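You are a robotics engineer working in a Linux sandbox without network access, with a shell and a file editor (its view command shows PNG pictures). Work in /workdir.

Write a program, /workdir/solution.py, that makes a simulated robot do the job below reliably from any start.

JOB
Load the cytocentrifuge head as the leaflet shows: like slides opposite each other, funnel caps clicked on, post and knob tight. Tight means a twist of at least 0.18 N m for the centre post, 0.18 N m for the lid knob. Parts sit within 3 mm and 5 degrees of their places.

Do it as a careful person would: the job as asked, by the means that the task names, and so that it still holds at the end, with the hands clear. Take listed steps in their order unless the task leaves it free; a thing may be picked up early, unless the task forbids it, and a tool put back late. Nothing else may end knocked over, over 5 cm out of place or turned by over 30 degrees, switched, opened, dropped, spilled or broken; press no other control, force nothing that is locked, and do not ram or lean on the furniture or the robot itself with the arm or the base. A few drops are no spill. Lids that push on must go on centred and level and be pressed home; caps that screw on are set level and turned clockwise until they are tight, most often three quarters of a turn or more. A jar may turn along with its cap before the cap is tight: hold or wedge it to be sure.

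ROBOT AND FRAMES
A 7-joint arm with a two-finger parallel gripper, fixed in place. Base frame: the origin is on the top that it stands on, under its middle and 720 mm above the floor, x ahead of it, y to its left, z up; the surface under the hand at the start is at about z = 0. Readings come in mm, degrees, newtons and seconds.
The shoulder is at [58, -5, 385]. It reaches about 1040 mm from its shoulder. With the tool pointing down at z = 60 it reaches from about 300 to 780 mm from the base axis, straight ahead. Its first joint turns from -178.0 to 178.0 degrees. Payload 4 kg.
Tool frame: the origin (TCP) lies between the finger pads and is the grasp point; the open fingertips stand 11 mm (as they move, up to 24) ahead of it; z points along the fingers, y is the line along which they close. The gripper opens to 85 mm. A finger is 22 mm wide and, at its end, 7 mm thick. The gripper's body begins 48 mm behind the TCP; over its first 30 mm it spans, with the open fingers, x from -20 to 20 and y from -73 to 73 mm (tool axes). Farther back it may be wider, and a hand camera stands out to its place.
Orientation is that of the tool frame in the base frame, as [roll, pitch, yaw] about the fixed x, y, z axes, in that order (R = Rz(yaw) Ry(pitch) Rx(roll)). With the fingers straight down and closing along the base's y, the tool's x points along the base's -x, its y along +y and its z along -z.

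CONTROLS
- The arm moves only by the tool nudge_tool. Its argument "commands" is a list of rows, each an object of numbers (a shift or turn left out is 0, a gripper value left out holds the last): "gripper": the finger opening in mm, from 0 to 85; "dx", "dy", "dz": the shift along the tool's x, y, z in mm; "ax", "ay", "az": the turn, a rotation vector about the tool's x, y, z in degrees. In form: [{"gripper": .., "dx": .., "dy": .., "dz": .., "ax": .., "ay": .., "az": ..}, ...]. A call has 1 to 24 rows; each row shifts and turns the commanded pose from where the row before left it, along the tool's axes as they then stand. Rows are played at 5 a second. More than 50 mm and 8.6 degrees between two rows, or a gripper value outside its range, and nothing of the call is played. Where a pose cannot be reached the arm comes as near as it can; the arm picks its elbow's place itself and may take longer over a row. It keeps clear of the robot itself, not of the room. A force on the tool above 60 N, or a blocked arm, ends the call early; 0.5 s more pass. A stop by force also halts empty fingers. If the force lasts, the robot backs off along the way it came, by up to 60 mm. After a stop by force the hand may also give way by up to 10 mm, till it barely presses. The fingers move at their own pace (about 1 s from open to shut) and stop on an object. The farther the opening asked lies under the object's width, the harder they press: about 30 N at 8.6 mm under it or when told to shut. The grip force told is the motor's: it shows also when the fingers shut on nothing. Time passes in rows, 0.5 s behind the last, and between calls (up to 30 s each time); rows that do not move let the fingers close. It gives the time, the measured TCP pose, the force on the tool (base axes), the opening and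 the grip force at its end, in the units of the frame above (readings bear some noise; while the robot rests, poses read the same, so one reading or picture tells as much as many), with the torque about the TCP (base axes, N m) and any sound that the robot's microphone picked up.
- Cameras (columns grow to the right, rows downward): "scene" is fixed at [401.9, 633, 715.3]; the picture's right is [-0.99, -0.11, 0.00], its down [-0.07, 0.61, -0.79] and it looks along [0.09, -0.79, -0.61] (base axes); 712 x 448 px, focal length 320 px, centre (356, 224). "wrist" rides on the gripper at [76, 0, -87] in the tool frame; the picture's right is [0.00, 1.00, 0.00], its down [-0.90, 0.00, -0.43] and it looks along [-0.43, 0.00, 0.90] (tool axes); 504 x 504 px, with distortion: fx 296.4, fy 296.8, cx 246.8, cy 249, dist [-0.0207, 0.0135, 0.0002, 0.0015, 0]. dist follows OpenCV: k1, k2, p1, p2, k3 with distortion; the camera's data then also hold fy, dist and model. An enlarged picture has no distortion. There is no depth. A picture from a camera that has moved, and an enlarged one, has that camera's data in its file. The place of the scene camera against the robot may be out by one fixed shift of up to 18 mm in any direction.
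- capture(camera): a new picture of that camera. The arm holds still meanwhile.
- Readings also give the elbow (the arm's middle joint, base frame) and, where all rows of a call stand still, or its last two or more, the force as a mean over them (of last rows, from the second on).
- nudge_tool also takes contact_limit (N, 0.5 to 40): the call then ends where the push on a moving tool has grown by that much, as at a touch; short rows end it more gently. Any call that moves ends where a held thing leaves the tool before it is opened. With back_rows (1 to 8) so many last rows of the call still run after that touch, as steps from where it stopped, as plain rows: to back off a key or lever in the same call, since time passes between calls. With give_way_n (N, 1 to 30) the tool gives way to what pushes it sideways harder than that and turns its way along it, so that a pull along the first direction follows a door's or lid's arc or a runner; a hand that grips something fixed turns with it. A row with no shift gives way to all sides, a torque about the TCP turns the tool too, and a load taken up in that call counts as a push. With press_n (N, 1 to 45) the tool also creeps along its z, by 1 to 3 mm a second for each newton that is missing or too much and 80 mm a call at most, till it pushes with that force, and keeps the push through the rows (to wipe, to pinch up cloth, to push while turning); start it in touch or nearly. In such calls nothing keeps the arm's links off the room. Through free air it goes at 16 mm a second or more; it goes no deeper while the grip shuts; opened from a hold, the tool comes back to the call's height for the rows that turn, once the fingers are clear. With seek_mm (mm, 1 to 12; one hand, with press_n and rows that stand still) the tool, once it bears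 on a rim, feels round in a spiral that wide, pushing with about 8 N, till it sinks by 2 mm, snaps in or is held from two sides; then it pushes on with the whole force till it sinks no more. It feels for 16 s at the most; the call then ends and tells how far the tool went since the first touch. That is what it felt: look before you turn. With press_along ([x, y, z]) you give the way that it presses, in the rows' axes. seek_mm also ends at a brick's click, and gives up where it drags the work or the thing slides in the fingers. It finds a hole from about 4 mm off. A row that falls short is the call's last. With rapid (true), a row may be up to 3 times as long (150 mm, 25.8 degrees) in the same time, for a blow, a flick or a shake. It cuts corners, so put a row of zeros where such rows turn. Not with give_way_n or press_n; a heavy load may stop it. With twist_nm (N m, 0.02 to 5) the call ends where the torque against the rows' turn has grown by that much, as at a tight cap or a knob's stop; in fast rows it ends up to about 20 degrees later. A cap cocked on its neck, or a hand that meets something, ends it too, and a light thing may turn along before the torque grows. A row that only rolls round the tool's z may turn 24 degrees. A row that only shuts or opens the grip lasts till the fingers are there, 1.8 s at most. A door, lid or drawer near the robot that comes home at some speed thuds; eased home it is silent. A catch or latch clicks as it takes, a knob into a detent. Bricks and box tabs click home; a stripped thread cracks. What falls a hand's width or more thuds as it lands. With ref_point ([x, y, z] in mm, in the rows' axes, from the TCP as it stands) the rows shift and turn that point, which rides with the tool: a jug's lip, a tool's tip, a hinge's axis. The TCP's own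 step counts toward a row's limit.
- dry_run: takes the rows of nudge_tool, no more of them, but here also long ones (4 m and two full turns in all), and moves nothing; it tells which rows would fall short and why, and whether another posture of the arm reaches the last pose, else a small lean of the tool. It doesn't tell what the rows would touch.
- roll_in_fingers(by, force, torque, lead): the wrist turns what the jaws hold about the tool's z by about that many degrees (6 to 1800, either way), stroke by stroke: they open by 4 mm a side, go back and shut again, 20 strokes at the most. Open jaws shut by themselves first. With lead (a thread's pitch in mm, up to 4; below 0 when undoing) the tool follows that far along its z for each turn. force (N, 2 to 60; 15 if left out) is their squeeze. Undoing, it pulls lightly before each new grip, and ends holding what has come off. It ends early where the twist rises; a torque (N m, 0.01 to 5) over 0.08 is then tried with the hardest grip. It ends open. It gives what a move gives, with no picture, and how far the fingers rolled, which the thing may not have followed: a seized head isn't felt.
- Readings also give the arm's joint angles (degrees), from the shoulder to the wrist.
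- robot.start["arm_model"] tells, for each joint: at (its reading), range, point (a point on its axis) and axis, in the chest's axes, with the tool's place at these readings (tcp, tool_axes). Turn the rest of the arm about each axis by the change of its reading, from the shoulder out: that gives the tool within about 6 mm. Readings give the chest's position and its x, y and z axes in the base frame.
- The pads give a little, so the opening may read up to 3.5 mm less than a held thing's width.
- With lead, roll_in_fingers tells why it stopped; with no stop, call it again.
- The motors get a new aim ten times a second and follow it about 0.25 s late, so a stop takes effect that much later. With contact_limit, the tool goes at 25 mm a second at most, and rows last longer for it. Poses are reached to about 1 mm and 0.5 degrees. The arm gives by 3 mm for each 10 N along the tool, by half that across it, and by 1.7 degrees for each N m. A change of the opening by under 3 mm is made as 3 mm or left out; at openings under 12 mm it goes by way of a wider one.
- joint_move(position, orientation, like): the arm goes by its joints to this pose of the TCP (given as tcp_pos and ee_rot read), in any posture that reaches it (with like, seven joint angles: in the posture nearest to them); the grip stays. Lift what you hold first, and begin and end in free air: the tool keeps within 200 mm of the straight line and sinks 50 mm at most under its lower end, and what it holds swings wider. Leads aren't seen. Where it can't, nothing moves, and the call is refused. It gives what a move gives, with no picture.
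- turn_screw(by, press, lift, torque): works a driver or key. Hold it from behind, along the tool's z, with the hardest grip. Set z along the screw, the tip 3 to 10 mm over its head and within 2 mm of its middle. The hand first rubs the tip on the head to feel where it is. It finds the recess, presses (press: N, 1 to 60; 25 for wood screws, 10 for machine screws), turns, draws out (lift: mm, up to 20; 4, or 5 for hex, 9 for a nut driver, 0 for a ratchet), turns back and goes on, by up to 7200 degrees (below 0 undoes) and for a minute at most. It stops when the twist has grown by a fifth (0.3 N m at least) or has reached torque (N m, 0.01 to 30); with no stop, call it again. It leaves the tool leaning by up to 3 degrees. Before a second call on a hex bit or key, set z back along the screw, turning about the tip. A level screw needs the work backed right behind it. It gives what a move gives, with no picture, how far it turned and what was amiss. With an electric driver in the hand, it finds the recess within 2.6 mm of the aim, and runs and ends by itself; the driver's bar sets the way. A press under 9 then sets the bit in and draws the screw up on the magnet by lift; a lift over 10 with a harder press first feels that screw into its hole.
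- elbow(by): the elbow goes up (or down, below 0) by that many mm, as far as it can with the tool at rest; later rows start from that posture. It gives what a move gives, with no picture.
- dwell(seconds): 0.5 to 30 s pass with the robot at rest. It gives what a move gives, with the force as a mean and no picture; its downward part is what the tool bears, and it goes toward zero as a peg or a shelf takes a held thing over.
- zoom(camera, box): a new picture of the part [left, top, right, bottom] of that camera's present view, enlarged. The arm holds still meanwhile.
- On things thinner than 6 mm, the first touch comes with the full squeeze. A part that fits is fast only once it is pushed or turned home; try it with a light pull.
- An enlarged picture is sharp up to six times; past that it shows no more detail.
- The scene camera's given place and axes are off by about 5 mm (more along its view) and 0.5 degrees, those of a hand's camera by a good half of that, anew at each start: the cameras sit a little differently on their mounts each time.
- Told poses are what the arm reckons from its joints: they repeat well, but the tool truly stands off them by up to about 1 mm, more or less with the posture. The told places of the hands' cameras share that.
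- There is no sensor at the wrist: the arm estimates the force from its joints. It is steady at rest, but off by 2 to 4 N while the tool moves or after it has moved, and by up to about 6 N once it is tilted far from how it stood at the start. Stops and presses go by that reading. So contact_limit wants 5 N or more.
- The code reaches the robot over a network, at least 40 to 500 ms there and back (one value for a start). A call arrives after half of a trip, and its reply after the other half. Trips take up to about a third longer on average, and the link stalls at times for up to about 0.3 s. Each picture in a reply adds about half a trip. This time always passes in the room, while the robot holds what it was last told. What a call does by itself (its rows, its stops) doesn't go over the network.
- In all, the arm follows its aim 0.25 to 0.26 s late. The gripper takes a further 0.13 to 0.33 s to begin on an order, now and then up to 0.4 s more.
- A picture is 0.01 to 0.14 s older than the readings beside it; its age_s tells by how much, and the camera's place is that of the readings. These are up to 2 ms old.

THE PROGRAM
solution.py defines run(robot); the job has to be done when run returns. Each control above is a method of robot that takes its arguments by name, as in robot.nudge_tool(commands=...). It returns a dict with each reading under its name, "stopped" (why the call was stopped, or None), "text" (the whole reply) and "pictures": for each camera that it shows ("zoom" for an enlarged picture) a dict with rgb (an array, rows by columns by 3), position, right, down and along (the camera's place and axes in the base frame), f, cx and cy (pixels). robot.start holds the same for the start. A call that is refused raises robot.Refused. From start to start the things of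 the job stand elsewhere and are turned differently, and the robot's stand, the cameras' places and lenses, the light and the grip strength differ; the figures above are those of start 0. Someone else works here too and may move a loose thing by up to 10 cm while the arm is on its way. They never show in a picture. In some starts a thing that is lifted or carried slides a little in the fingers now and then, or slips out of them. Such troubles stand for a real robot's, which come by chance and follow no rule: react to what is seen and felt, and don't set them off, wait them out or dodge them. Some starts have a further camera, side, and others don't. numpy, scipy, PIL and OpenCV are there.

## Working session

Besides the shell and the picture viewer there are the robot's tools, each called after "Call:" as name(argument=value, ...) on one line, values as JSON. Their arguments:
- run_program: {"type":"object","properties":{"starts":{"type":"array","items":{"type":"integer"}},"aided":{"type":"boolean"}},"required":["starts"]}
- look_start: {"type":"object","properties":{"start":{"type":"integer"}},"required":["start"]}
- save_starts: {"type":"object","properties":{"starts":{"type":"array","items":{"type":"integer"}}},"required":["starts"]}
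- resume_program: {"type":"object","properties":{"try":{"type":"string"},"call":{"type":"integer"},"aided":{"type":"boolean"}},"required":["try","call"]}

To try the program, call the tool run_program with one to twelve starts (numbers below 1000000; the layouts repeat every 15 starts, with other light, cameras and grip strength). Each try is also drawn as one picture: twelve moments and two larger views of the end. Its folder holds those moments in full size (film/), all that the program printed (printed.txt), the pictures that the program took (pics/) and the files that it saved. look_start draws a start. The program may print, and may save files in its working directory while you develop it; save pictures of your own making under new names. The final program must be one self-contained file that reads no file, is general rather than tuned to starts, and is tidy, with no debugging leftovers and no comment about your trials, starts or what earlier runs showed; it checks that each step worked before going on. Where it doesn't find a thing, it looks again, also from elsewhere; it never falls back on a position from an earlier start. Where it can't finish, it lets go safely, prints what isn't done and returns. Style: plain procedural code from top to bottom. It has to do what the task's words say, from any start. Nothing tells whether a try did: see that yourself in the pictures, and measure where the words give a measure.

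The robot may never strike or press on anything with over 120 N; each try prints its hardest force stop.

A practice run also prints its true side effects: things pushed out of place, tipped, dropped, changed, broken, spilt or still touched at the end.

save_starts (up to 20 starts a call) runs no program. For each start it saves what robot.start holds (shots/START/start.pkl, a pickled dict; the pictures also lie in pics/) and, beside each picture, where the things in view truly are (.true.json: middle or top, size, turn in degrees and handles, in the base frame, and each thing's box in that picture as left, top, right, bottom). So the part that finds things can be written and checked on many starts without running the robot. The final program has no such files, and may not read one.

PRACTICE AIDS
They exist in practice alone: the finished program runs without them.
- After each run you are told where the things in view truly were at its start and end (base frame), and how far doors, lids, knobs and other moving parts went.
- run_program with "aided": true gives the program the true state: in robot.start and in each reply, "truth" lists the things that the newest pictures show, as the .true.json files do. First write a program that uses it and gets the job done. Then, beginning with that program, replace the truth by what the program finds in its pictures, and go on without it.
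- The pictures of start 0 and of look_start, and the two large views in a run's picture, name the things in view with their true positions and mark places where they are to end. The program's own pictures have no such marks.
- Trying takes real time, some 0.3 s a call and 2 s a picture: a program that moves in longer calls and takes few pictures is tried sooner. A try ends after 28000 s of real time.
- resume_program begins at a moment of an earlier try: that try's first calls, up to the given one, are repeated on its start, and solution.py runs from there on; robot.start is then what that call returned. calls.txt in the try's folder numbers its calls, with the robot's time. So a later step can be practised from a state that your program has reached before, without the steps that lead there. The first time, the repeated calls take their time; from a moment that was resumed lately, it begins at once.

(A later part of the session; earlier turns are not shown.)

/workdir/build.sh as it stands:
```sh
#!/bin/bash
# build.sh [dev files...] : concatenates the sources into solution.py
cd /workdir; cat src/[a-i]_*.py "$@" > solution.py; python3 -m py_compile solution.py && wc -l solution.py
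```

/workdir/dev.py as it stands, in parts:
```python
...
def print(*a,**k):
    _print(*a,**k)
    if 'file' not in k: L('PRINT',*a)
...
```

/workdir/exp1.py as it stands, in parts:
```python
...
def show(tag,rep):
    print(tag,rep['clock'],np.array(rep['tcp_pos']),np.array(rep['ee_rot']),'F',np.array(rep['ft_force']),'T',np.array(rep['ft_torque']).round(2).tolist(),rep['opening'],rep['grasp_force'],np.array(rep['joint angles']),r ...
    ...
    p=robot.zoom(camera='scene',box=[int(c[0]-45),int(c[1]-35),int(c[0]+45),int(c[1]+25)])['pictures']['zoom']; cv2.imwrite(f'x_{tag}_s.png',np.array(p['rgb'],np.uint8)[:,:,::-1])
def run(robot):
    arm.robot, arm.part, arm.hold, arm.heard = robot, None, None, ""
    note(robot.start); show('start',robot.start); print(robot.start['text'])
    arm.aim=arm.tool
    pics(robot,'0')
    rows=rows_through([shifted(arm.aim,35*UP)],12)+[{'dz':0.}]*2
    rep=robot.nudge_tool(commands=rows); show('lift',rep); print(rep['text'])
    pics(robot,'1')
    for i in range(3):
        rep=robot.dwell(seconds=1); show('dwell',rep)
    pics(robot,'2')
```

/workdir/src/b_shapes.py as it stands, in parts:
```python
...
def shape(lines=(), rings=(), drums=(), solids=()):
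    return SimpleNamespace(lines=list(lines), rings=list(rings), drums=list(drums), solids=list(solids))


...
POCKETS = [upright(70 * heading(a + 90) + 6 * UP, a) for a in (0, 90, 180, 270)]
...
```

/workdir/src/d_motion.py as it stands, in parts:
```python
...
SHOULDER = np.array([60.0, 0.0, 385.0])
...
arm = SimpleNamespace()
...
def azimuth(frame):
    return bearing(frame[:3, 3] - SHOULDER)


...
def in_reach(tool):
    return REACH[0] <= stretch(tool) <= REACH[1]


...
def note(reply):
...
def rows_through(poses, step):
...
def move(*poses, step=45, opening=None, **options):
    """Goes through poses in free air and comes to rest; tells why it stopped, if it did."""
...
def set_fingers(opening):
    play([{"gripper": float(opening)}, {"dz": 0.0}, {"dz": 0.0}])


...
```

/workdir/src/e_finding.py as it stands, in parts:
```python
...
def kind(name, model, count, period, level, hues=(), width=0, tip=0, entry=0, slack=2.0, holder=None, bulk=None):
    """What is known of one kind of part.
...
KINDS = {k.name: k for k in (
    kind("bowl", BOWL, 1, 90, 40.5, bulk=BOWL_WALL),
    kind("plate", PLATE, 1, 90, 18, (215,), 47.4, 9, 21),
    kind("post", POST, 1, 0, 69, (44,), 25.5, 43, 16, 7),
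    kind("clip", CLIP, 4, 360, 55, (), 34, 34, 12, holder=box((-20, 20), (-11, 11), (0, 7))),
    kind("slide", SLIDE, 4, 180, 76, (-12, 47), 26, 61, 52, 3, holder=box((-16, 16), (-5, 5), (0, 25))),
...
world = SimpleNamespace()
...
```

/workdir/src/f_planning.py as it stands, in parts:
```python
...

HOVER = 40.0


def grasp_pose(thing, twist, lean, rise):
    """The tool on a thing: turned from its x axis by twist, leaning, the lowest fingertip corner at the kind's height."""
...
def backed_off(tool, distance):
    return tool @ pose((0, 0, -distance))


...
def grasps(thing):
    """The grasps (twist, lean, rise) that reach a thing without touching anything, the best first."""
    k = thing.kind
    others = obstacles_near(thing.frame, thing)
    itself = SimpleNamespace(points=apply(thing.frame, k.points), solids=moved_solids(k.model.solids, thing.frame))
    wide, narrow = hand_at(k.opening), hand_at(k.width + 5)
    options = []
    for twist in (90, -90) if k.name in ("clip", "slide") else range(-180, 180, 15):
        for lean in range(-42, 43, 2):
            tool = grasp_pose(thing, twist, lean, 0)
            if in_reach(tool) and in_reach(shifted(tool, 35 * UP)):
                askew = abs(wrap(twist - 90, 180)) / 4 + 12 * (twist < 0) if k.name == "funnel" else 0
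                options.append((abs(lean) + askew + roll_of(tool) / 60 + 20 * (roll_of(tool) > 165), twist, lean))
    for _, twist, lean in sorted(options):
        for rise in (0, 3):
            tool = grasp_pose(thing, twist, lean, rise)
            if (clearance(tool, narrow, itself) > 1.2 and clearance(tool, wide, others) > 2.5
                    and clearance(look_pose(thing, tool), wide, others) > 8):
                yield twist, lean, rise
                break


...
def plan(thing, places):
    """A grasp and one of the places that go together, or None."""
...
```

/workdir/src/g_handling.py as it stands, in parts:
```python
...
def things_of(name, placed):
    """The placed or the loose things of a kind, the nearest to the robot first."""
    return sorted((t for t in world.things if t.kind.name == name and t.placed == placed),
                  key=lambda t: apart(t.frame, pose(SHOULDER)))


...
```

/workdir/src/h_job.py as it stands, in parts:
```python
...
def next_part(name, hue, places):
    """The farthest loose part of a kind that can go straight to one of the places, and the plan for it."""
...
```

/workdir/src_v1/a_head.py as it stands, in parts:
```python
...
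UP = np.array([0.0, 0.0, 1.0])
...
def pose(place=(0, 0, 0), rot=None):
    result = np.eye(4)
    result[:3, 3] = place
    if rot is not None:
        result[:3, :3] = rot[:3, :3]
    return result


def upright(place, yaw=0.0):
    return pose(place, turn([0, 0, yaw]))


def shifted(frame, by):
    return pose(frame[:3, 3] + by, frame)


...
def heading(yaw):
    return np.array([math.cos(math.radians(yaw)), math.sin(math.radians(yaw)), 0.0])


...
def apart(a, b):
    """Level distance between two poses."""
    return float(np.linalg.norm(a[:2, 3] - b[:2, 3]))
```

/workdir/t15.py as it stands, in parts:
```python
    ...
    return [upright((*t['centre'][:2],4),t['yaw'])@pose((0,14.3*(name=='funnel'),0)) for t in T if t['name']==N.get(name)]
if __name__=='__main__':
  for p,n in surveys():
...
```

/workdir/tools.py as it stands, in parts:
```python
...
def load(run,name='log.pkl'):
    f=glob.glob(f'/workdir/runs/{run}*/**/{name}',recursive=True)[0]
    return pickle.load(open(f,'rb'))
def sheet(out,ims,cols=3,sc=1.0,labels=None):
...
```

Call:
resume_program(try="017_start10", call=301)

```text
start 10: the program ran to its end; ended at 765 s after 13 calls; force stops 0; side effects: cy funnel1 is still touched; picture: runs/018_start10/film.png
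truly, at the start (base frame, mm): rotor bowl middle [518.0, -55.0, 26.0], turned 133.0 degrees; carrier plate middle [318.0, 100.0, 16.0], turned 132.0 degrees; slide clip middle [499.0, 184.0, 33.0], turned 132.0 degrees; cell slide middle [453.0, 142.0, 42.0], turned 132.0 degrees; sample funnel middle [914.0, -230.0, 37.0], turned 136.0 degrees; slide clip middle [452.0, 235.0, 33.0], turned 132.0 degrees; cell slide middle [359.0, 245.0, 42.0], turned 132.0 degrees; sample funnel middle [864.0, -182.0, 37.0], turned 136.0 degrees; slide clip middle [405.0, 287.0, 33.0], turned 132.0 degrees; cell slide middle [406.0, 194.0, 42.0], turned 132.0 degrees; sample funnel middle [814.0, -133.0, 37.0], turned 136.0 degrees; slide clip middle [357.0, 339.0, 33.0], turned 132.0 degrees; cell slide middle [312.0, 297.0, 42.0], turned 132.0 degrees; sample funnel middle [764.0, -84.0, 37.0], turned 136.0 degrees; rotor lid middle [739.0, -317.0, 52.0], turned 136.0 degrees; funnel cap middle [698.0, -138.0, 10.0], turned 136.0 degrees
truly, at the end (base frame, mm): rotor bowl middle [518.0, -55.0, 26.0], turned 133.0 degrees; carrier plate middle [518.0, -55.0, 24.0], turned 132.0 degrees; slide clip middle [471.0, -4.0, 47.0], turned 42.0 degrees; cell slide middle [463.0, -106.0, 62.0], turned 132.0 degrees; sample funnel middle [910.0, -228.0, 47.0], turned 136.0 degrees; slide clip middle [466.0, -103.0, 47.0], turned 132.0 degrees; cell slide middle [469.0, 0.0, 62.0], turned 43.0 degrees; sample funnel middle [858.0, -180.0, 49.0], turned 135.0 degrees; slide clip middle [566.0, -107.0, 47.0], turned -137.0 degrees; cell slide middle [572.0, -6.0, 62.0], turned -48.0 degrees; sample funnel middle [555.0, -95.0, 57.0], turned -137.0 degrees; slide clip middle [570.0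, -8.0, 47.0], turned -48.0 degrees; cell slide middle [569.0, -109.0, 62.0], turned -137.0 degrees; sample funnel middle [558.0, -19.0, 57.0], turned -48.0 degrees; rotor lid middle [735.0, -317.0, 55.0], turned 136.0 degrees; funnel cap middle [693.0, -137.0, 17.0], turned 136.0 degrees
start 755.2 [ 865.2 -179.2   83.2] [-179.5   24.  -163.5] F [-2.4 -1.2 -1.1] T [0.32, -0.24, 0.22] 20.8 43.5 [ -11.2   81.1   31.6   27.3  -50.5   58.4 -130.8] None
clock: 755.2
tcp_pos: [865.2, -179.2, 83.2]
ee_rot: [-179.5, 24.0, -163.5]
ft_force: [-2.4, -1.2, -1.1]
mean force: [-2.33, -1.45, -1.18]
ft_torque: [0.32, -0.24, 0.22]
opening: 20.8
grasp_force: 43.5
joint angles: [-11.2, 81.1, 31.6, 27.3, -50.5, 58.4, -130.8]
elbow: [467.1, -87.0, 447.1]
joints allow a turn about the tool's z of: [40.0, -320.0]
chest position: [-0.0, -0.1, 384.9]
chest axes: [[1.0, 0.0, 0.0], [0.0, 1.0, 0.0], [0.0, 0.0, 1.0]]
lift 757.9 [ 858.8 -178.5   96.5] [ 179.5   23.  -163.3] F [-0.2 -3.2 -6.6] T [0.27, -0.12, 0.61] 20.8 43.1 [ -11.6   80.    31.5   26.6  -49.7   61.3 -131.3] None
clock: 757.9
tcp_pos: [858.8, -178.5, 96.5]
ee_rot: [179.5, 23.0, -163.3]
ft_force: [-0.2, -3.2, -6.6]
mean force: [-0.57, -2.43, -7.21]
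ft_torque: [0.27, -0.12, 0.61]
opening: 20.8
grasp_force: 43.1
joint angles: [-11.6, 80.0, 31.5, 26.6, -49.7, 61.3, -131.3]
elbow: [465.1, -88.9, 455.0]
joints allow a turn about the tool's z of: [40.0, -320.0]
chest position: [0.1, -0.1, 384.9]
chest axes: [[1.0, 0.0, -0.0002], [0.0, 1.0, 0.0], [0.0002, 0.0, 1.0]]
dwell 760.4 [ 858.8 -178.3   95.5] [ 179.6   23.  -163.2] F [ 0.5 -3.9 -6.5] T [0.23, -0.17, 0.74] 20.8 43.5 [ -11.5   80.1   31.5   26.8  -49.7   61.1 -131.1] None
dwell 762.1 [ 858.8 -178.2   95.5] [ 179.6   23.  -163.2] F [ 0.4 -3.8 -6.5] T [0.24, -0.18, 0.74] 20.8 43.4 [ -11.5   80.1   31.5   26.8  -49.7   61.1 -131.1] None
dwell 763.8 [ 858.8 -178.2   95.4] [ 179.6   23.  -163.2] F [ 0.4 -3.7 -6.5] T [0.23, -0.18, 0.68] 20.8 43.8 [ -11.5   80.1   31.5   26.8  -49.8   61.1 -131.1] None
```

```bash
cd /workdir && python3 -c "
import cv2
from tools import sheet
ims=[cv2.imread(f'runs/018_start10/x_{t}_{c}.png')[:,:,::-1] for c in 'ws' for t in '01']
print([i.shape for i in ims])
sheet('a',[cv2.resize(i,(640,int(640*i.shape[0]/i.shape[1]))) for i in ims],2,1,labels=['']*4)"
```

```text
[(504, 504, 3), (504, 504, 3), (448, 712, 3), (448, 712, 3)]
```

View /workdir/v/a.png

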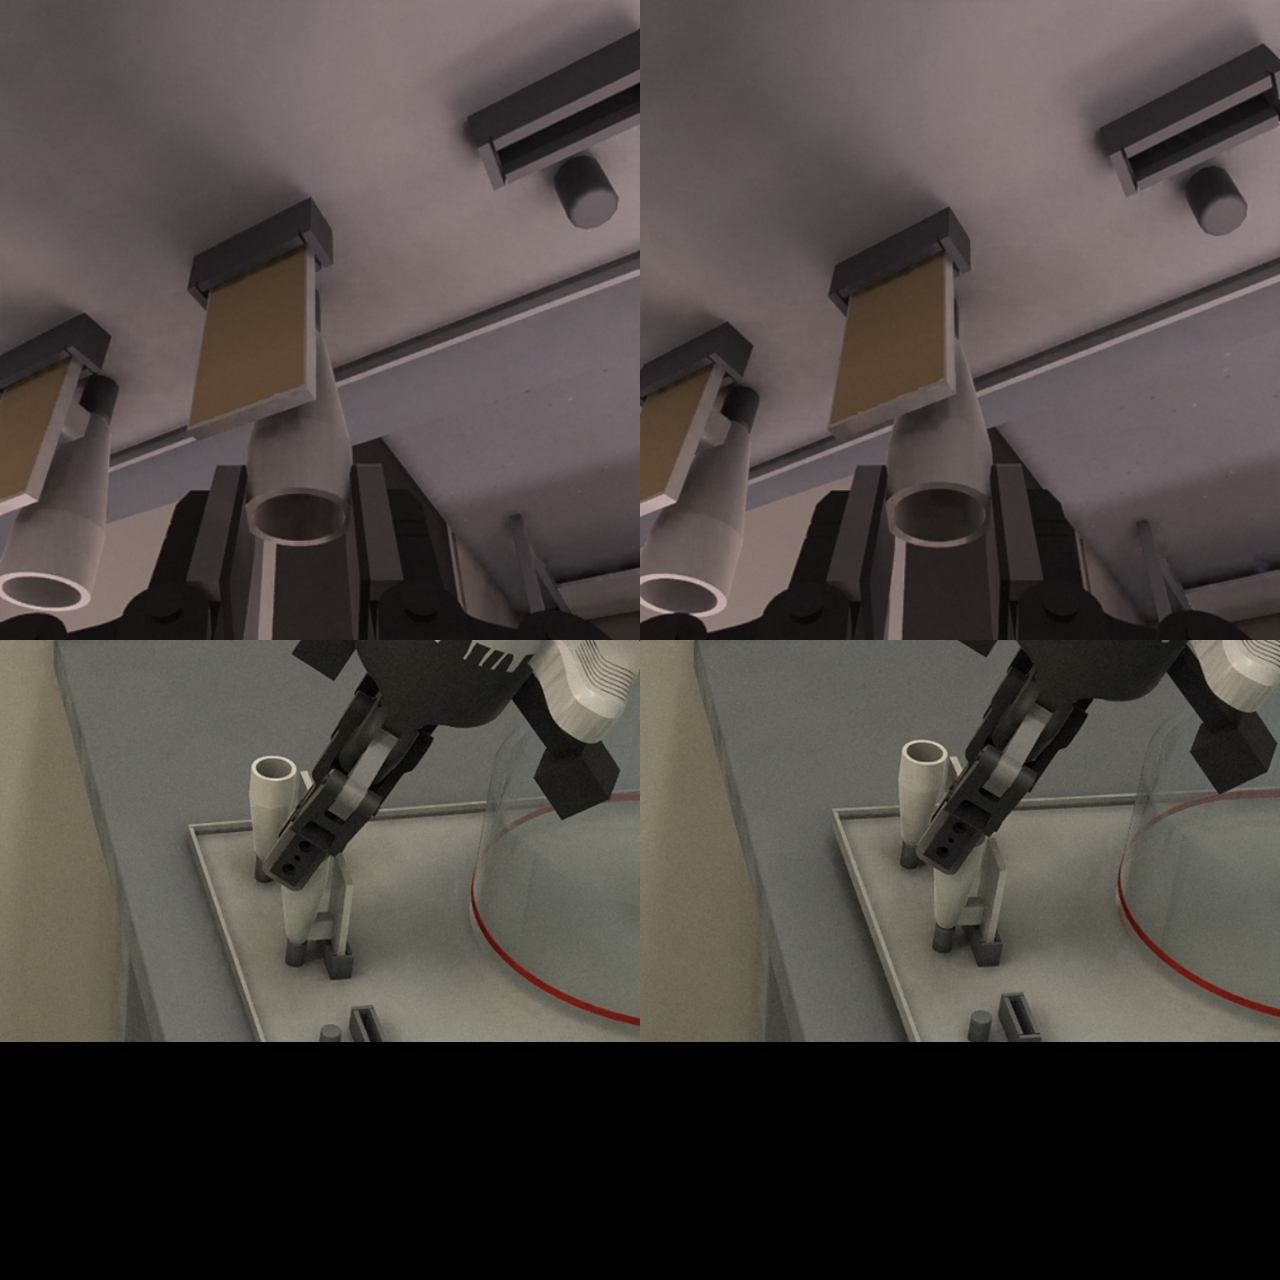

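```bash
cd /workdir && python3 - <<'EOF'
s=open('exp1.py').read()
s=s[:s.index('def run(robot)')]+'''
def run(robot):
    arm.robot, arm.part, arm.hold, arm.heard = robot, None, None, ""
    note(robot.start); arm.aim=arm.tool; arm.aim_known=False
    th=SimpleNamespace(kind=KINDS['funnel'],frame=upright((853.4,-192.9,4),136.3))
    set_fingers(34)
    for tw,ln,op,lim in ((60,-24,0,5),(45,-24,0,5),(52,-24,0,5),(60,-24,19,5),(67.5,-26,0,5),(75,-28,0,5),(37,-24,0,5),(60,-24,0,None),(45,-24,0,None),(90,-32,0,None)):
        tool=grasp_pose(th,tw,ln,0)
        print('---',tw,ln,op,lim,in_reach(tool))
        move(backed_off(arm.aim,20)); move(backed_off(tool,20),tool,contact_limit=12)
        rep=robot.nudge_tool(commands=[{'gripper':float(op)},{'dz':0.},{'dz':0.}]); note(rep); show('grip',rep)
        t0=arm.tool; a0=arm.aim
        rows=rows_through([shifted(arm.aim,9*UP)],3)+[{'dz':0.}]*3
        rep=robot.nudge_tool(commands=rows,**({'contact_limit':lim} if lim else {})); note(rep); show('lift',rep); print('   rose',(arm.tool-t0)[:3,3])
        arm.aim=arm.tool if rep['stopped'] else shifted(arm.aim,9*UP)
        move(a0,step=3); set_fingers(34)
'''
open('exp2.py','w').write(s)
EOF
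./build.sh exp2.py
```

```text
1366 solution.py
```

Call:
resume_program(try="017_start10", call=301)

```text
start 10: the program ran to its end; ended at 865 s after 61 calls; force stops 0; side effects: none; picture: runs/019_start10/film.png
truly, at the start (base frame, mm): rotor bowl middle [518.0, -55.0, 26.0], turned 133.0 degrees; carrier plate middle [318.0, 100.0, 16.0], turned 132.0 degrees; slide clip middle [499.0, 184.0, 33.0], turned 132.0 degrees; cell slide middle [453.0, 142.0, 42.0], turned 132.0 degrees; sample funnel middle [914.0, -230.0, 37.0], turned 136.0 degrees; slide clip middle [452.0, 235.0, 33.0], turned 132.0 degrees; cell slide middle [359.0, 245.0, 42.0], turned 132.0 degrees; sample funnel middle [864.0, -182.0, 37.0], turned 136.0 degrees; slide clip middle [405.0, 287.0, 33.0], turned 132.0 degrees; cell slide middle [406.0, 194.0, 42.0], turned 132.0 degrees; sample funnel middle [814.0, -133.0, 37.0], turned 136.0 degrees; slide clip middle [357.0, 339.0, 33.0], turned 132.0 degrees; cell slide middle [312.0, 297.0, 42.0], turned 132.0 degrees; sample funnel middle [764.0, -84.0, 37.0], turned 136.0 degrees; rotor lid middle [739.0, -317.0, 52.0], turned 136.0 degrees; funnel cap middle [698.0, -138.0, 10.0], turned 136.0 degrees
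truly, at the end (base frame, mm): rotor bowl middle [518.0, -55.0, 26.0], turned 133.0 degrees; carrier plate middle [518.0, -55.0, 24.0], turned 132.0 degrees; slide clip middle [471.0, -4.0, 47.0], turned 42.0 degrees; cell slide middle [463.0, -106.0, 62.0], turned 132.0 degrees; sample funnel middle [914.0, -230.0, 37.0], turned 136.0 degrees; slide clip middle [466.0, -103.0, 47.0], turned 132.0 degrees; cell slide middle [469.0, 0.0, 62.0], turned 43.0 degrees; sample funnel middle [864.0, -181.0, 37.0], turned 136.0 degrees; slide clip middle [566.0, -107.0, 47.0], turned -137.0 degrees; cell slide middle [572.0, -6.0, 62.0], turned -48.0 degrees; sample funnel middle [555.0, -95.0, 57.0], turned -137.0 degrees; slide clip middle [570.0, -8.0, 47.0], turned -48.0 degrees; cell slide middle [569.0, -109.0, 62.0], turned -137.0 degrees; sample funnel middle [558.0, -19.0, 57.0], turned -48.0 degrees; rotor lid middle [739.0, -317.0, 52.0], turned 136.0 degrees; funnel cap middle [698.0, -137.0, 10.0], turned 136.0 degrees
 [ 864.1 -179.8   80.1] [ 179.5   25.8 -156.8] F [-1.9 -1.1  0.1] T [-0.02, -0.26, 0.37] 20.5 43.3 [ -14.8   82.8   26.    23.1  -48.8   60.9 -123.4] None
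lift 806.9 [ 863.9 -179.7   88.9] [ 179.4   25.8 -156.8] F [-2.2 -1.6 -1.5] T [0.26, -0.23, 0.2] 20.5 44.0 [ -14.7   82.    26.1   23.3  -48.6   61.5 -123.7] None
   rose [-0.2  0.1  8.8]
--- 75 -28 0 5 False
grip 815.7 [ 864.3 -180.    81.4] [-179.8   28.  -148.6] F [-2.4 -1.6 -0.9] T [0.18, -0.27, 0.0] 21.1 43.7 [ -17.4   84.6   23.    18.7  -49.    63.9 -115.3] None
lift 817.0 [ 864.4 -180.3   82.9] [ 180.    27.7 -149.3] F [-4.2 -1.7 -1.5] T [0.21, -0.36, -0.02] 20.8 43.6 [ -17.4   84.8   23.3   17.9  -48.7   64.4 -116.7] stopped in row 3: the force on the tool changed by as much as was asked; the commanded pose now lies on the row's line, as far along as the tool got
   rose [ 0.1 -0.3  1.5]
--- 37 -24 0 5 True
grip 826.5 [ 864.7 -178.7   82.2] [179.9  24.2 173.6] F [-0.9 -0.7  3.8] T [0.24, -0.05, 0.21] 21.7 43.8 [  -4.5   77.9   35.    37.5  -47.1   48.9 -154.7] None
lift 828.0 [ 864.8 -179.1   87.3] [179.9  24.1 173.6] F [-1.8 -0.7 -1.6] T [0.25, -0.32, 0.18] 21.7 44.1 [  -4.6   77.5   35.1   37.4  -46.9   49.4 -154.9] stopped in row 4: the force on the tool changed by as much as was asked; the commanded pose now lies on the row's line, as far along as the tool got
   rose [ 0.1 -0.4  5.1]
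--- 60 -24 0 None True
grip 836.9 [ 865.6 -179.8   82.6] [ 179.8   24.1 -163.9] F [-1.2 -2.4  0. ] T [0.17, -0.14, 0.07] 20.8 44.0 [ -12.5   81.3   27.2   25.9  -46.    58.3 -132.3] None
lift 838.8 [ 864.4 -179.7   85.6] [ 179.7   23.8 -163.5] F [-0.2 -1.3 -8.3] T [0.01, -0.34, 0.29] 20.8 43.7 [ -12.7   81.2   27.2   25.3  -45.8   59.3 -132.2] None
   rose [-1.2  0.1  3. ]
--- 45 -24 0 None True
grip 848.0 [ 864.9 -179.7   81.2] [-179.9   24.  -178.9] F [-1.2 -1.6  0.4] T [0.16, -0.02, 0.27] 22.0 43.8 [  -7.3   78.4   31.1   35.   -45.8   50.6 -146.7] None
lift 850.0 [ 864.6 -179.6   89.9] [-180.    24.  -178.9] F [-1.7 -2.1 -2.4] T [0.32, -0.32, 0.16] 22.0 43.7 [  -7.2   77.5   31.2   35.4  -45.6   51.2 -146.8] None
   rose [-0.3  0.1  8.7]
--- 90 -32 0 None False
grip 859.1 [ 855.9 -187.3   99.3] [ 179.7   30.8 -140.2] F [-1.9 -0.9  0. ] T [0.04, -0.15, -0.05] 0.0 35.9 [ -23.2   90.8   18.3    1.2  -46.7   75.3 -112.4] None
lift 861.0 [ 855.8 -187.3  107.9] [ 179.7   30.9 -140.2] F [-3.1 -1.4 -1.5] T [0.3, -0.38, -0.02] 0.0 35.0 [ -22.6   88.3   18.     5.7  -46.9   74.1 -110.8] None
   rose [-0.1  0.   8.6]
```

```bash
cd /workdir && cut -c1-260 runs/019_start10/printed.txt
```

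```text
--- 60 -24 0 5 True
grip 762.6 [ 864.3 -179.2   81.7] [-179.8   24.  -163.5] F [-1.7 -2.2  1.6] T [0.13, -0.09, 0.33] 20.8 43.5 [ -11.4   81.2   31.1   27.   -50.3   58.5 -130.7] None
lift 764.0 [ 864.7 -180.    83. ] [ 180.    23.9 -163.1] F [-1.2 -2.  -1.1] T [0.11, 0.05, 0.34] 20.8 44.2 [ -11.8   81.5   31.    26.   -50.1   59.3 -130.7] stopped in row 3: the force on the tool changed by as much as was asked; the commanded pose now lies o
   rose [ 0.4 -0.8  1.3]
--- 45 -24 0 5 True
grip 772.4 [ 865.  -178.3   81.7] [ 180.    24.2 -179.1] F [-1.8 -1.8  0.5] T [0.24, -0.15, 0.17] 22.0 43.9 [  -6.3   78.5   34.6   35.8  -50.    51.1 -145.5] None
lift 774.4 [ 865.1 -179.    90.5] [ 180.    24.2 -179.1] F [-0.9 -1.3 -1.4] T [0.15, -0.11, 0.16] 22.0 43.7 [  -6.3   77.8   34.7   35.7  -49.7   51.8 -145.8] None
   rose [ 0.1 -0.7  8.8]
--- 52 -24 0 5 True
grip 783.1 [ 864.8 -179.2   82.2] [-180.    24.1 -172. ] F [-2.1 -1.3 -0.1] T [0.07, -0.24, 0.13] 21.7 43.6 [  -8.9   79.3   31.9   32.4  -49.3   53.9 -138.3] None
lift 785.0 [ 865.1 -179.2   90.9] [-180.    24.1 -172. ] F [-1.6 -2.  -2.4] T [0.29, -0.35, 0.18] 21.7 43.2 [  -8.9   78.6   32.    32.4  -49.1   54.6 -138.6] None
   rose [0.3 0.  8.7]
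--- 60 -24 19 5 True
grip 793.9 [ 864.7 -179.9   82.5] [-179.8   23.9 -163.6] F [-1.5 -1.8  0.1] T [0.01, -0.04, 0.19] 20.8 16.6 [ -11.8   81.2   29.5   26.6  -48.3   58.4 -131.5] None
lift 795.3 [ 866.3 -180.    88.7] [-179.5   24.  -163. ] F [-0.7 -1.6  1.3] T [0.04, -0.15, 0.37] 20.8 16.4 [ -11.8   80.8   29.5   26.2  -48.    58.9 -131.4] stopped in row 4: the force on the tool changed by as much as was asked; the commanded pose now lies 
   rose [ 1.6 -0.1  6.2]
--- 67.5 -26 0 5 True
grip 805.0 [ 864.1 -179.8   80.1] [ 179.5   25.8 -156.8] F [-1.9 -1.1  0.1] T [-0.02, -0.26, 0.37] 20.5 43.3 [ -14.8   82.8   26.    23.1  -48.8   60.9 -123.4] None
lift 806.9 [ 863.9 -179.7   88.9] [ 179.4   25.8 -156.8] F [-2.2 -1.6 -1.5] T [0.26, -0.23, 0.2] 20.5 44.0 [ -14.7   82.    26.1   23.3  -48.6   61.5 -123.7] None
   rose [-0.2  0.1  8.8]
--- 75 -28 0 5 False
grip 815.7 [ 864.3 -180.    81.4] [-179.8   28.  -148.6] F [-2.4 -1.6 -0.9] T [0.18, -0.27, 0.0] 21.1 43.7 [ -17.4   84.6   23.    18.7  -49.    63.9 -115.3] None
lift 817.0 [ 864.4 -180.3   82.9] [ 180.    27.7 -149.3] F [-4.2 -1.7 -1.5] T [0.21, -0.36, -0.02] 20.8 43.6 [ -17.4   84.8   23.3   17.9  -48.7   64.4 -116.7] stopped in row 3: the force on the tool changed by as much as was asked; the commanded pose now lies
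   rose [ 0.1 -0.3  1.5]
--- 37 -24 0 5 True
grip 826.5 [ 864.7 -178.7   82.2] [179.9  24.2 173.6] F [-0.9 -0.7  3.8] T [0.24, -0.05, 0.21] 21.7 43.8 [  -4.5   77.9   35.    37.5  -47.1   48.9 -154.7] None
lift 828.0 [ 864.8 -179.1   87.3] [179.9  24.1 173.6] F [-1.8 -0.7 -1.6] T [0.25, -0.32, 0.18] 21.7 44.1 [  -4.6   77.5   35.1   37.4  -46.9   49.4 -154.9] stopped in row 4: the force on the tool changed by as much as was asked; the commanded pose now lies on 
   rose [ 0.1 -0.4  5.1]
--- 60 -24 0 None True
grip 836.9 [ 865.6 -179.8   82.6] [ 179.8   24.1 -163.9] F [-1.2 -2.4  0. ] T [0.17, -0.14, 0.07] 20.8 44.0 [ -12.5   81.3   27.2   25.9  -46.    58.3 -132.3] None
lift 838.8 [ 864.4 -179.7   85.6] [ 179.7   23.8 -163.5] F [-0.2 -1.3 -8.3] T [0.01, -0.34, 0.29] 20.8 43.7 [ -12.7   81.2   27.2   25.3  -45.8   59.3 -132.2] None
   rose [-1.2  0.1  3. ]
--- 45 -24 0 None True
grip 848.0 [ 864.9 -179.7   81.2] [-179.9   24.  -178.9] F [-1.2 -1.6  0.4] T [0.16, -0.02, 0.27] 22.0 43.8 [  -7.3   78.4   31.1   35.   -45.8   50.6 -146.7] None
lift 850.0 [ 864.6 -179.6   89.9] [-180.    24.  -178.9] F [-1.7 -2.1 -2.4] T [0.32, -0.32, 0.16] 22.0 43.7 [  -7.2   77.5   31.2   35.4  -45.6   51.2 -146.8] None
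   rose [-0.3  0.1  8.7]
--- 90 -32 0 None False
grip 859.1 [ 855.9 -187.3   99.3] [ 179.7   30.8 -140.2] F [-1.9 -0.9  0. ] T [0.04, -0.15, -0.05] 0.0 35.9 [ -23.2   90.8   18.3    1.2  -46.7   75.3 -112.4] None
lift 861.0 [ 855.8 -187.3  107.9] [ 179.7   30.9 -140.2] F [-3.1 -1.4 -1.5] T [0.3, -0.38, -0.02] 0.0 35.0 [ -22.6   88.3   18.     5.7  -46.9   74.1 -110.8] None
   rose [-0.1  0.   8.6]
```

```bash
cd /workdir && cat t9.py; cat tools.py | head -40; ls shots; python3 -c "
import json,glob
f=sorted(glob.glob('shots/11/pics/*.true.json')); print(f); print(json.dumps(json.load(open(f[0])))[:1500])"
```

```text
exec(open('devv.py').read())
for f in ('d_motion','e_finding','f_planning'): exec(open(f'src/{f}.py').read())
import json,glob,sys,time
N={'rotor bowl':'bowl','carrier plate':'plate','slide clip':'clip','cell slide':'slide','sample funnel':'funnel','rotor lid':'lid'}
def T(k,f): return SimpleNamespace(kind=KINDS[k],frame=f,placed=False)
for n in map(int,sys.argv[1:]):
    tr=json.load(open(glob.glob(f'shots/{n}/pics/*scene.true.json')[0])); tr=tr if isinstance(tr,list) else tr['things']
    W=[T(N[t['name']],upright((*t['centre'][:2],0 if t['name']=='rotor bowl' else 4),t['yaw'])@pose((0,14.3*(t['name']=='sample funnel'),0))) for t in tr if t['name'] in N]
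    of=lambda k:sorted([t for t in W if t.kind.name==k],key=lambda t:apart(t.frame,pose(SHOULDER)))
    if not of('plate') or not of('lid'): print(n,'missing'); continue
    P,L=of('plate')[0].frame,of('lid')[0].frame
    W+=[T('post',P@pose((153,51,0))),T('knob',P@pose((154,-44,0)))]+[T('cap',L@pose((157,v,0))) for v in (-99,-42,14,70)]
    world.things=W; world.bowl=B=of('bowl')[0]; out=[]; t0=time.time()
    rnd=lambda f:[f@upright((0,0,0),a) for a in range(0,360,15)]
    def do(t,seats,show=True):
        p=plan(t,[(SimpleNamespace(frame=x),np.eye(4)) for x in seats]); r=apart(t.frame,pose(SHOULDER))
        out.append('%s%s'%(t.kind.name[:2],(str(p[0]).replace(' ','') if p else '[r%d NONE]'%r)))
        if p: t.frame=p[1].frame
        return p
    H=B.frame@pose((0,0,12)); do(of('plate')[0],[H]); do(of('post')[0],rnd(H@pose((0,0,24))))
    for t,s in zip(of('clip'),POCKETS): do(t,[H@s])
    for t,s in zip(of('slide'),POCKETS): do(t,[H@s@pose((0,4,6))])
    empt=[]
    for t,s in zip(of('funnel'),POCKETS):
        f=t.frame
        if not do(t,[H@s@pose((0,-1.5,6))]) and empt:
            if do(t,empt[:1]): do(t,[H@s@pose((0,-1.5,6))])
        empt.append(f)
    for t,s in zip(of('cap'),POCKETS): do(t,rnd(H@s@pose((0,-20.6,63))))
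    do(of('lid')[0],rnd(B.frame@pose((0,0,32.5)))); do(of('knob')[0],rnd(B.frame@pose((0,0,127.5))))
    print(n,'%.0fs'%(time.time()-t0),' '.join(out))
import pickle,glob,cv2,numpy as np
def load(run,name='log.pkl'):
    f=glob.glob(f'/workdir/runs/{run}*/**/{name}',recursive=True)[0]
    return pickle.load(open(f,'rb'))
def sheet(out,ims,cols=3,sc=1.0,labels=None):
    ims=[cv2.resize(i,None,fx=sc,fy=sc,interpolation=cv2.INTER_AREA if sc<1 else cv2.INTER_CUBIC) for i in ims]
    h=max(i.shape[0] for i in ims); w=max(i.shape[1] for i in ims)
    rows=(len(ims)+cols-1)//cols
    M=np.zeros((rows*h,cols*w,3),np.uint8)
    for k,i in enumerate(ims):
        r,c=divmod(k,cols); M[r*h:r*h+i.shape[0],c*w:c*w+i.shape[1]]=i
        cv2.putText(M,str(labels[k] if labels is not None else k),(c*w+3,r*h+14),0,0.5,(255,255,0),1)
    cv2.imwrite('/workdir/v/'+out+'.png',M[:,:,::-1])
def bright(im,g=0.7):
    x=im.astype(np.float32)/max(1,np.percentile(im,99.5))
    return (np.clip(x,0,1)**g*255).astype(np.uint8)
def ray(p,u,v):
    d=p['along']+p['right']*(u-p['cx'])/p['f']+p['down']*(v-p['cy'])/p['f']
    return p['position'],d/np.linalg.norm(d)
def onz(p,u,v,z):
    o,d=ray(p,u,v); return o+d*(z-o[2])/d[2]
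def tri(obs):
    A=np.zeros((3,3));b=np.zeros(3)
    rs=[ray(p,u,v) for p,u,v in obs]
    for o,d in rs:
        M=np.eye(3)-np.outer(d,d);A+=M;b+=M@o
    x=np.linalg.solve(A,b)
    return x,max(np.linalg.norm(np.cross(x-o,d)) for o,d in rs)
def loc(x,c,yaw):
    a=np.radians(yaw);d=x-np.array([c[0],c[1],0]);return np.array([d[0]*np.cos(a)+d[1]*np.sin(a),-d[0]*np.sin(a)+d[1]*np.cos(a),d[2]])
0
1
10
11
12
13
14
2
3
4
5
6
7
8
9
['shots/11/pics/000_scene.true.json', 'shots/11/pics/000_wrist.true.json']
{"time_s": 0.0, "things": [{"name": "rotor bowl", "centre": [559.0, -7.0, 26.0], "size": [201.0, 201.0, 52.0], "yaw": 135.0, "tilt": 0, "foot_top_z": [0.0, 52.0], "box": [177, 226, 258, 295]}, {"name": "carrier plate", "centre": [361.0, 118.0, 16.0], "size": [172.0, 172.0, 24.0], "yaw": 138.0, "tilt": 0, "foot_top_z": [4.0, 28.0], "box": [253, 270, 323, 334]}, {"name": "slide clip", "centre": [533.0, 219.0, 33.0], "size": [34.0, 16.0, 58.0], "yaw": 138.0, "tilt": 0, "foot_top_z": [4.0, 62.0], "box": [192, 327, 215, 351]}, {"name": "sample funnel", "centre": [958.0, -182.0, 37.0], "size": [26.0, 32.0, 66.0], "yaw": 142.0, "tilt": 0, "foot_top_z": [4.0, 70.0], "box": [86, 203, 110, 217]}, {"name": "slide clip", "centre": [481.0, 266.0, 33.0], "size": [34.0, 16.0, 58.0], "yaw": 138.0, "tilt": 0, "foot_top_z": [4.0, 62.0], "box": [211, 348, 234, 372]}, {"name": "cell slide", "centre": [387.0, 267.0, 42.0], "size": [26.0, 1.0, 76.0], "yaw": 138.0, "tilt": 1, "foot_top_z": [4.0, 80.0], "box": [257, 347, 272, 364]}, {"name": "sample funnel", "centre": [902.0, -140.0, 37.0], "size": [26.0, 32.0, 66.0], "yaw": 142.0, "tilt": 0, "foot_top_z": [4.0, 70.0], "box": [98, 212, 122, 228]}, {"name": "slide clip", "centre": [429.0, 313.0, 33.0], "size": [34.0, 16.0, 58.0], "yaw": 138.0, "tilt":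 0, "foot_top_z": [4.0, 62.0], "box": [232, 371, 254, 396]}, {"name": "sample funnel", "centre": [847.0, -97.0, 37.0], "size": [26.0, 32.0, 66.0], "yaw": 142.0, "tilt": 0, "foot_top_z": [4.0, 70.0], "box
```

```bash
cd /workdir && grep -B8 -A3 "slipped" runs/015_start6/log.txt | cut -c1-220; grep -H "PRINT" runs/01[567]_*/log.txt | cut -c1-150
```

```text
78 nudge_tool 24  t280/607 [466.8 118.7 195.8] F [-0.2  0.1  0.3] Tz -0.06 op 52.6 0.1 
79 nudge_tool 7  t282/612 [462.  141.8 115.9] F [1.2 0.2 0.1] Tz -0.08 op 52.6 0.1 
80   FIT 16 grip clip 0.93 d [-0.4 -0.2  0. ] [0.  0.  1.2] at [461.6 141.6   4. ] y133.1 tilt0.0
81 nudge_tool 5 {'contact_limit': 12} t287/622 [462.2 141.7  60.6] F [1.3 1.  1. ] Tz 0.04 op 52.6 0.1 
82 nudge_tool 3  t289/628 [462.4 141.7  60.8] F [1.2 0.4 0.4] Tz 0.03 op 33.8 32.6 
83 nudge_tool 5  t290/633 [462.2 141.3  95.8] F [ 1.6  1.2 -1.9] Tz -0.30 op 33.8 33.3 
84 nudge_tool 17  t292/637 [462.2 133.4 227. ] F [0.6 0.5 0.2] Tz -0.13 op 0.0 26.6 stopped in row 4: the held thing left the tool; the commanded pose is 
85 nudge_tool 15  t296/646 [449.9  -8.3 221.2] F [0.8 1.1 1.1] Tz -0.05 op 0.0 26.2  heard: thud, thud
85 PRINT the clip has slipped out of the fingers
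85 TAKE clip (-90, 0, 0)
86 nudge_tool 6  t298/650 [450.3  -6.9 276.5] F [ 0.7 -0.1 -0.6] Tz -0.11 op 52.6 0.0 
87   FIT 17 grip clip 0.26 d [9.3 6.3 0. ] [-0.  -0.  -7.6] at [451.9   3.6 164.4] y37.8 tilt0.1
runs/015_start0/log.txt:273 PRINT the funnel does not stand in its seat
runs/015_start0/log.txt:278 PRINT the funnel was not where it had been
runs/015_start0/log.txt:324 PRINT the funnel does not go into its seat
runs/015_start6/log.txt:85 PRINT the clip has slipped out of the fingers
runs/015_start6/log.txt:94 PRINT the clip was not where it had been
runs/015_start6/log.txt:104 PRINT the clip was not where it had been
runs/015_start6/log.txt:114 PRINT the clip was not where it had been
runs/015_start6/log.txt:124 PRINT the clip was not where it had been
runs/015_start6/log.txt:160 PRINT the clip was not where it had been
runs/015_start6/log.txt:171 PRINT the clip was not where it had been
runs/016_start0/log.txt:303 PRINT the fingers did not close on the cap
runs/016_start0/log.txt:439 PRINT the lid does not go into its seat
runs/016_start0/log.txt:495 PRINT the lid does not stand in its seat
runs/016_start0/log.txt:521 PRINT the lid does not stand in its seat
runs/016_start0/log.txt:551 PRINT the lid does not stand in its seat
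runs/016_start0/log.txt:577 PRINT the lid does not stand in its seat
runs/016_start0/log.txt:596 PRINT the lid does not stand in its seat
runs/016_start0/log.txt:596 PRINT a lid could not be put in
runs/016_start0/log.txt:597 PRINT not done: lid, knob
runs/016_start1/log.txt:151 PRINT there is no way to take the clip
runs/016_start1/log.txt:503 PRINT the lid does not go into its seat
runs/016_start1/log.txt:584 PRINT the lid does not go into its seat
runs/016_start1/log.txt:599 PRINT the lid cannot be set down
runs/016_start1/log.txt:674 PRINT the lid does not go into its seat
runs/016_start1/log.txt:756 PRINT the lid does not go into its seat
runs/016_start1/log.txt:831 PRINT the lid does not go into its seat
runs/016_start1/log.txt:905 PRINT the lid does not go into its seat
runs/016_start1/log.txt:940 PRINT a lid could not be put in
runs/016_start1/log.txt:941 PRINT not done: lid, knob
runs/016_start2/log.txt:153 PRINT a slide is not to be found
runs/016_start2/log.txt:289 PRINT the funnel has slipped out of the fingers
runs/016_start2/log.txt:430 PRINT the lid is not where it was
runs/016_start2/log.txt:501 PRINT the lid does not stand in its seat
runs/016_start2/log.txt:520 PRINT the lid does not stand in its seat
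runs/016_start2/log.txt:575 PRINT the head is loaded
runs/016_start3/log.txt:431 PRINT the lid does not stand in its seat
runs/016_start3/log.txt:450 PRINT the lid does not stand in its seat
runs/016_start3/log.txt:471 PRINT the lid does not stand in its seat
runs/016_start3/log.txt:490 PRINT the lid does not stand in its seat
runs/016_start3/log.txt:516 PRINT the lid does not stand in its seat
runs/016_start3/log.txt:536 PRINT the lid does not stand in its seat
runs/016_start3/log.txt:536 PRINT a lid could not be put in
runs/016_start3/log.txt:537 PRINT not done: lid, knob
runs/017_start10/log.txt:316 PRINT the funnel is not where it was
runs/017_start10/log.txt:331 PRINT the arm did not get to [ 197. -376.  335.]: fell short
runs/017_start10/log.txt:332 PRINT not done: funnels, caps, lid, knob
runs/017_start11/log.txt:48 PRINT the arm did not get to [1135. -233.  389.]: fell short
runs/017_start11/log.txt:49 PRINT not done: plate, post, clips, slides, funnels, caps, lid, knob
runs/017_start12/log.txt:419 PRINT the head is loaded
runs/017_start13/log.txt:441 PRINT the head is loaded
runs/017_start4/log.txt:322 PRINT the cap is not where it was
runs/017_start4/log.txt:432 PRINT the head is loaded
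runs/017_start5/log.txt:434 PRINT the head is loaded
runs/017_start6/log.txt:307 PRINT the fingers did not close on the cap
runs/017_start6/log.txt:446 PRINT the head is loaded
runs/017_start7/log.txt:424 PRINT the head is loaded
runs/017_start8/log.txt:433 PRINT the head is loaded
runs/017_start9/log.txt:399 PRINT the fingers did not close on the knob
runs/017_start9/log.txt:460 PRINT the head is loaded
```

```bash
cd /workdir && cp -r src src_v2 && python3 - <<'EOF'
import re
def sub(path,a,b):
    s=open(path).read(); assert s.count(a)==1,(path,a,s.count(a)); open(path,'w').write(s.replace(a,b))
sub('src/f_planning.py','''    for twist in (90, -90) if k.name in ("clip", "slide") else range(-180, 180, 15):
''','''    for twist in TWISTS.get(k.name, range(-180, 180, 15)):
''')
sub('src/f_planning.py','''HOVER = 40.0
''','''HOVER = 40.0
# The jaws must meet flat faces. The funnel's cup has eight; gripped between them it twists and binds in its holder.
TWISTS = {"clip": (90, -90), "slide": (90, -90), "funnel": range(-180, 180, 45)}
''')
EOF
cat > t16.py <<'EOF'
import subprocess; subprocess.run('cat src/[a-h]_*.py > /tmp/all.py',shell=True)
exec(open('/tmp/all.py').read())
import json,glob,sys,time
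N={'rotor bowl':'bowl','carrier plate':'plate','slide clip':'clip','cell slide':'slide','sample funnel':'funnel','rotor lid':'lid'}
def T(k,f): return SimpleNamespace(kind=KINDS[k],frame=f,home=f,placed=False,hue=None)
def setup(n,push=0):
    tr=json.load(open(glob.glob(f'shots/{n}/pics/*scene.true.json')[0]))['things']
    W=[T(N[t['name']],upright((*t['centre'][:2],0 if t['name']=='rotor bowl' else 4),t['yaw'])@pose((0,14.3*(t['name']=='sample funnel'),0))) for t in tr if t['name'] in N]
    of=lambda k:[t for t in W if t.kind.name==k]
    if not of('lid') or len(of('funnel'))<4: return None
    L=of('lid')[0].frame
    W+=[T('cap',L@pose((157,v,0))) for v in (-99,-42,14,70)]
    for t in W:
        if t.kind.name in('cap','lid','funnel'): t.frame=t.home=shifted(t.frame,push*heading(azimuth(L)+10))
    B=of('bowl')[0]; B.placed=True; H=B.frame@pose((0,0,12))
    W=[t for t in W if t.kind.name not in('plate','clip','slide')]
    for k,f in [('plate',H),('post',H@pose((0,0,24.5)))]+[('clip',H@s) for s in POCKETS]+[('slide',H@s@pose((0,4,6))) for s in POCKETS]:
        t=T(k,f); t.placed=True; W.append(t)
    world.things=W; world.bowl=B; return True
if __name__=='__main__':
  for n in range(15):
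   for push in map(float,sys.argv[1:] or [0]):
    if not setup(n,push): print(n,'missing'); continue
    out=[]; places=[(c,pose((0,-1.5,6))) for c in things_of('clip',True)]
    while places:
        t,ch=next_part('funnel',None,places); r=apart(t.frame,pose(SHOULDER))
        if ch:
            out.append('r%d%s'%(r,str(ch[0]).replace(' ',''))); t.frame=ch[1][0].frame@ch[1][1]; t.placed=True; places=[p for p in places if p is not ch[1]]
        else:
            for home in sorted([o.home for o in things_of('funnel',True)],key=lambda h:apart(h,pose(SHOULDER))):
                c=plan(t,[(SimpleNamespace(frame=home),np.eye(4))])
                if c and apart(home,t.frame)>30: out.append('via r%d%s'%(r,str(c[0]).replace(' ',''))); t.frame=home; break
            else: out.append('r%d NONE'%r); break
    print(n,push,' '.join(out),flush=True)
EOF
time python3 t16.py 0 20
```

```text
0 0.0 r734(90,-8,0) r675(90,0,0) via r795(45,-16,3) r675(90,0,0) via r857(-135,30,0) r675(90,0,0)
0 20.0 r754(90,-16,0) r695(90,0,0) via r815(45,-20,3) r695(90,0,0) via r877(45,-34,0) r695(90,0,0)
1 0.0 r776(90,-20,0) r724(90,-4,0) via r830(-135,24,3) r724(90,-4,0) via r887(-135,36,0) r724(90,-4,0)
1 20.0 r796(90,-28,0) r744(90,-10,0) via r850(-135,28,0) r744(90,-10,0) via r907(-135,40,0) r744(90,-10,0)
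2 0.0 r805(-90,38,0) r749(90,-12,0) r695(90,0,0) via r864(-135,30,0) r695(90,0,0)
2 20.0 r769(90,-20,0) r715(90,-2,0) via r825(-135,22,3) r715(90,-2,0) via r884(-135,34,0) r715(90,-2,0)
3 0.0 r767(90,-18,0) r713(90,-2,0) via r825(-135,22,3) r713(90,-2,0) via r883(-135,34,0) r713(90,-2,0)
3 20.0 r787(90,-26,0) r733(90,-8,0) via r845(-135,26,3) r733(90,-8,0) via r903(-135,40,0) r733(90,-8,0)
4 0.0 r456(-90,0,0) r447(-90,0,0) r442(-90,0,0) r439(-90,0,0)
4 20.0 r475(-90,0,0) r466(-90,0,0) r462(-90,0,0) r459(-90,0,0)
5 0.0 r788(-90,38,0) r728(90,-6,0) r669(90,0,0) via r850(45,-28,0) r669(90,0,0)
5 20.0 r748(90,-14,0) r689(90,0,0) via r808(-135,20,3) r689(90,0,0) via r870(45,-32,0) r689(90,0,0)
6 0.0 r806(-90,40,0) r748(90,-12,0) r693(90,0,0) via r865(-135,30,0) r693(90,0,0)
6 20.0 r768(90,-20,0) r713(90,-2,0) via r826(-135,22,3) r713(90,-2,0) via r885(-135,36,0) r713(90,-2,0)
7 0.0 r774(90,-28,0) r714(90,-2,0) via r836(45,-26,3) r714(90,-2,0) via r898(-135,40,0) r714(90,-2,0)
7 20.0 r794(-90,42,0) r734(90,-8,0) via r856(45,-30,0) r734(90,-8,0) r918 NONE
8 0.0 r747(90,-12,0) r689(90,0,0) via r806(-135,18,3) r689(90,0,0) via r866(45,-32,0) r689(90,0,0)
8 20.0 r767(90,-20,0) r709(90,0,0) via r826(-135,22,3) r709(90,0,0) via r886(45,-36,0) r709(90,0,0)
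9 0.0 r775(90,-32,0) r712(90,0,0) r653(90,0,0) via r838(45,-26,3) r653(90,0,0)
9 20.0 r732(90,-8,0) r672(90,0,0) via r795(45,-16,3) r672(90,0,0) via r858(45,-30,0) r672(90,0,0)
10 0.0 r757(90,-16,0) r700(90,0,0) via r817(-135,20,3) r700(90,0,0) via r877(45,-34,0) r700(90,0,0)
10 20.0 r777(90,-26,0) r720(90,-4,0) via r837(-135,24,3) r720(90,-4,0) via r897(-135,38,0) r720(90,-4,0)
11 0.0 r785(90,-32,0) r725(90,-6,0) via r846(45,-28,0) r725(90,-6,0) via r909(-135,42,0) r725(90,-6,0)
11 20.0 r745(90,-12,0) via r805(-135,18,3) r745(90,-12,0) via r866(45,-32,0) r745(90,-12,0) r929 NONE
12 0.0 r809(-90,38,0) r754(90,-14,0) r702(90,0,0) via r867(-135,32,0) r702(90,0,0)
12 20.0 r774(90,-20,0) r722(90,-4,0) via r829(-135,24,3) r722(90,-4,0) via r887(-135,36,0) r722(90,-4,0)
13 0.0 r756(90,-16,0) r703(90,0,0) via r813(-135,20,3) r703(90,0,0) via r871(-135,32,0) r703(90,0,0)
13 20.0 r776(90,-22,0) r723(90,-4,0) via r833(-135,24,3) r723(90,-4,0) via r891(-135,36,0) r723(90,-4,0)
14 0.0 r751(90,-14,0) r696(90,0,0) via r809(-135,20,3) r696(90,0,0) via r868(-135,32,0) r696(90,0,0)
14 20.0 r771(90,-22,0) r716(90,-2,0) via r829(-135,24,3) r716(90,-2,0) via r888(-135,36,0) r716(90,-2,0)
real	2m58.129s
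user	2m57.845s
sys	0m0.240s
```

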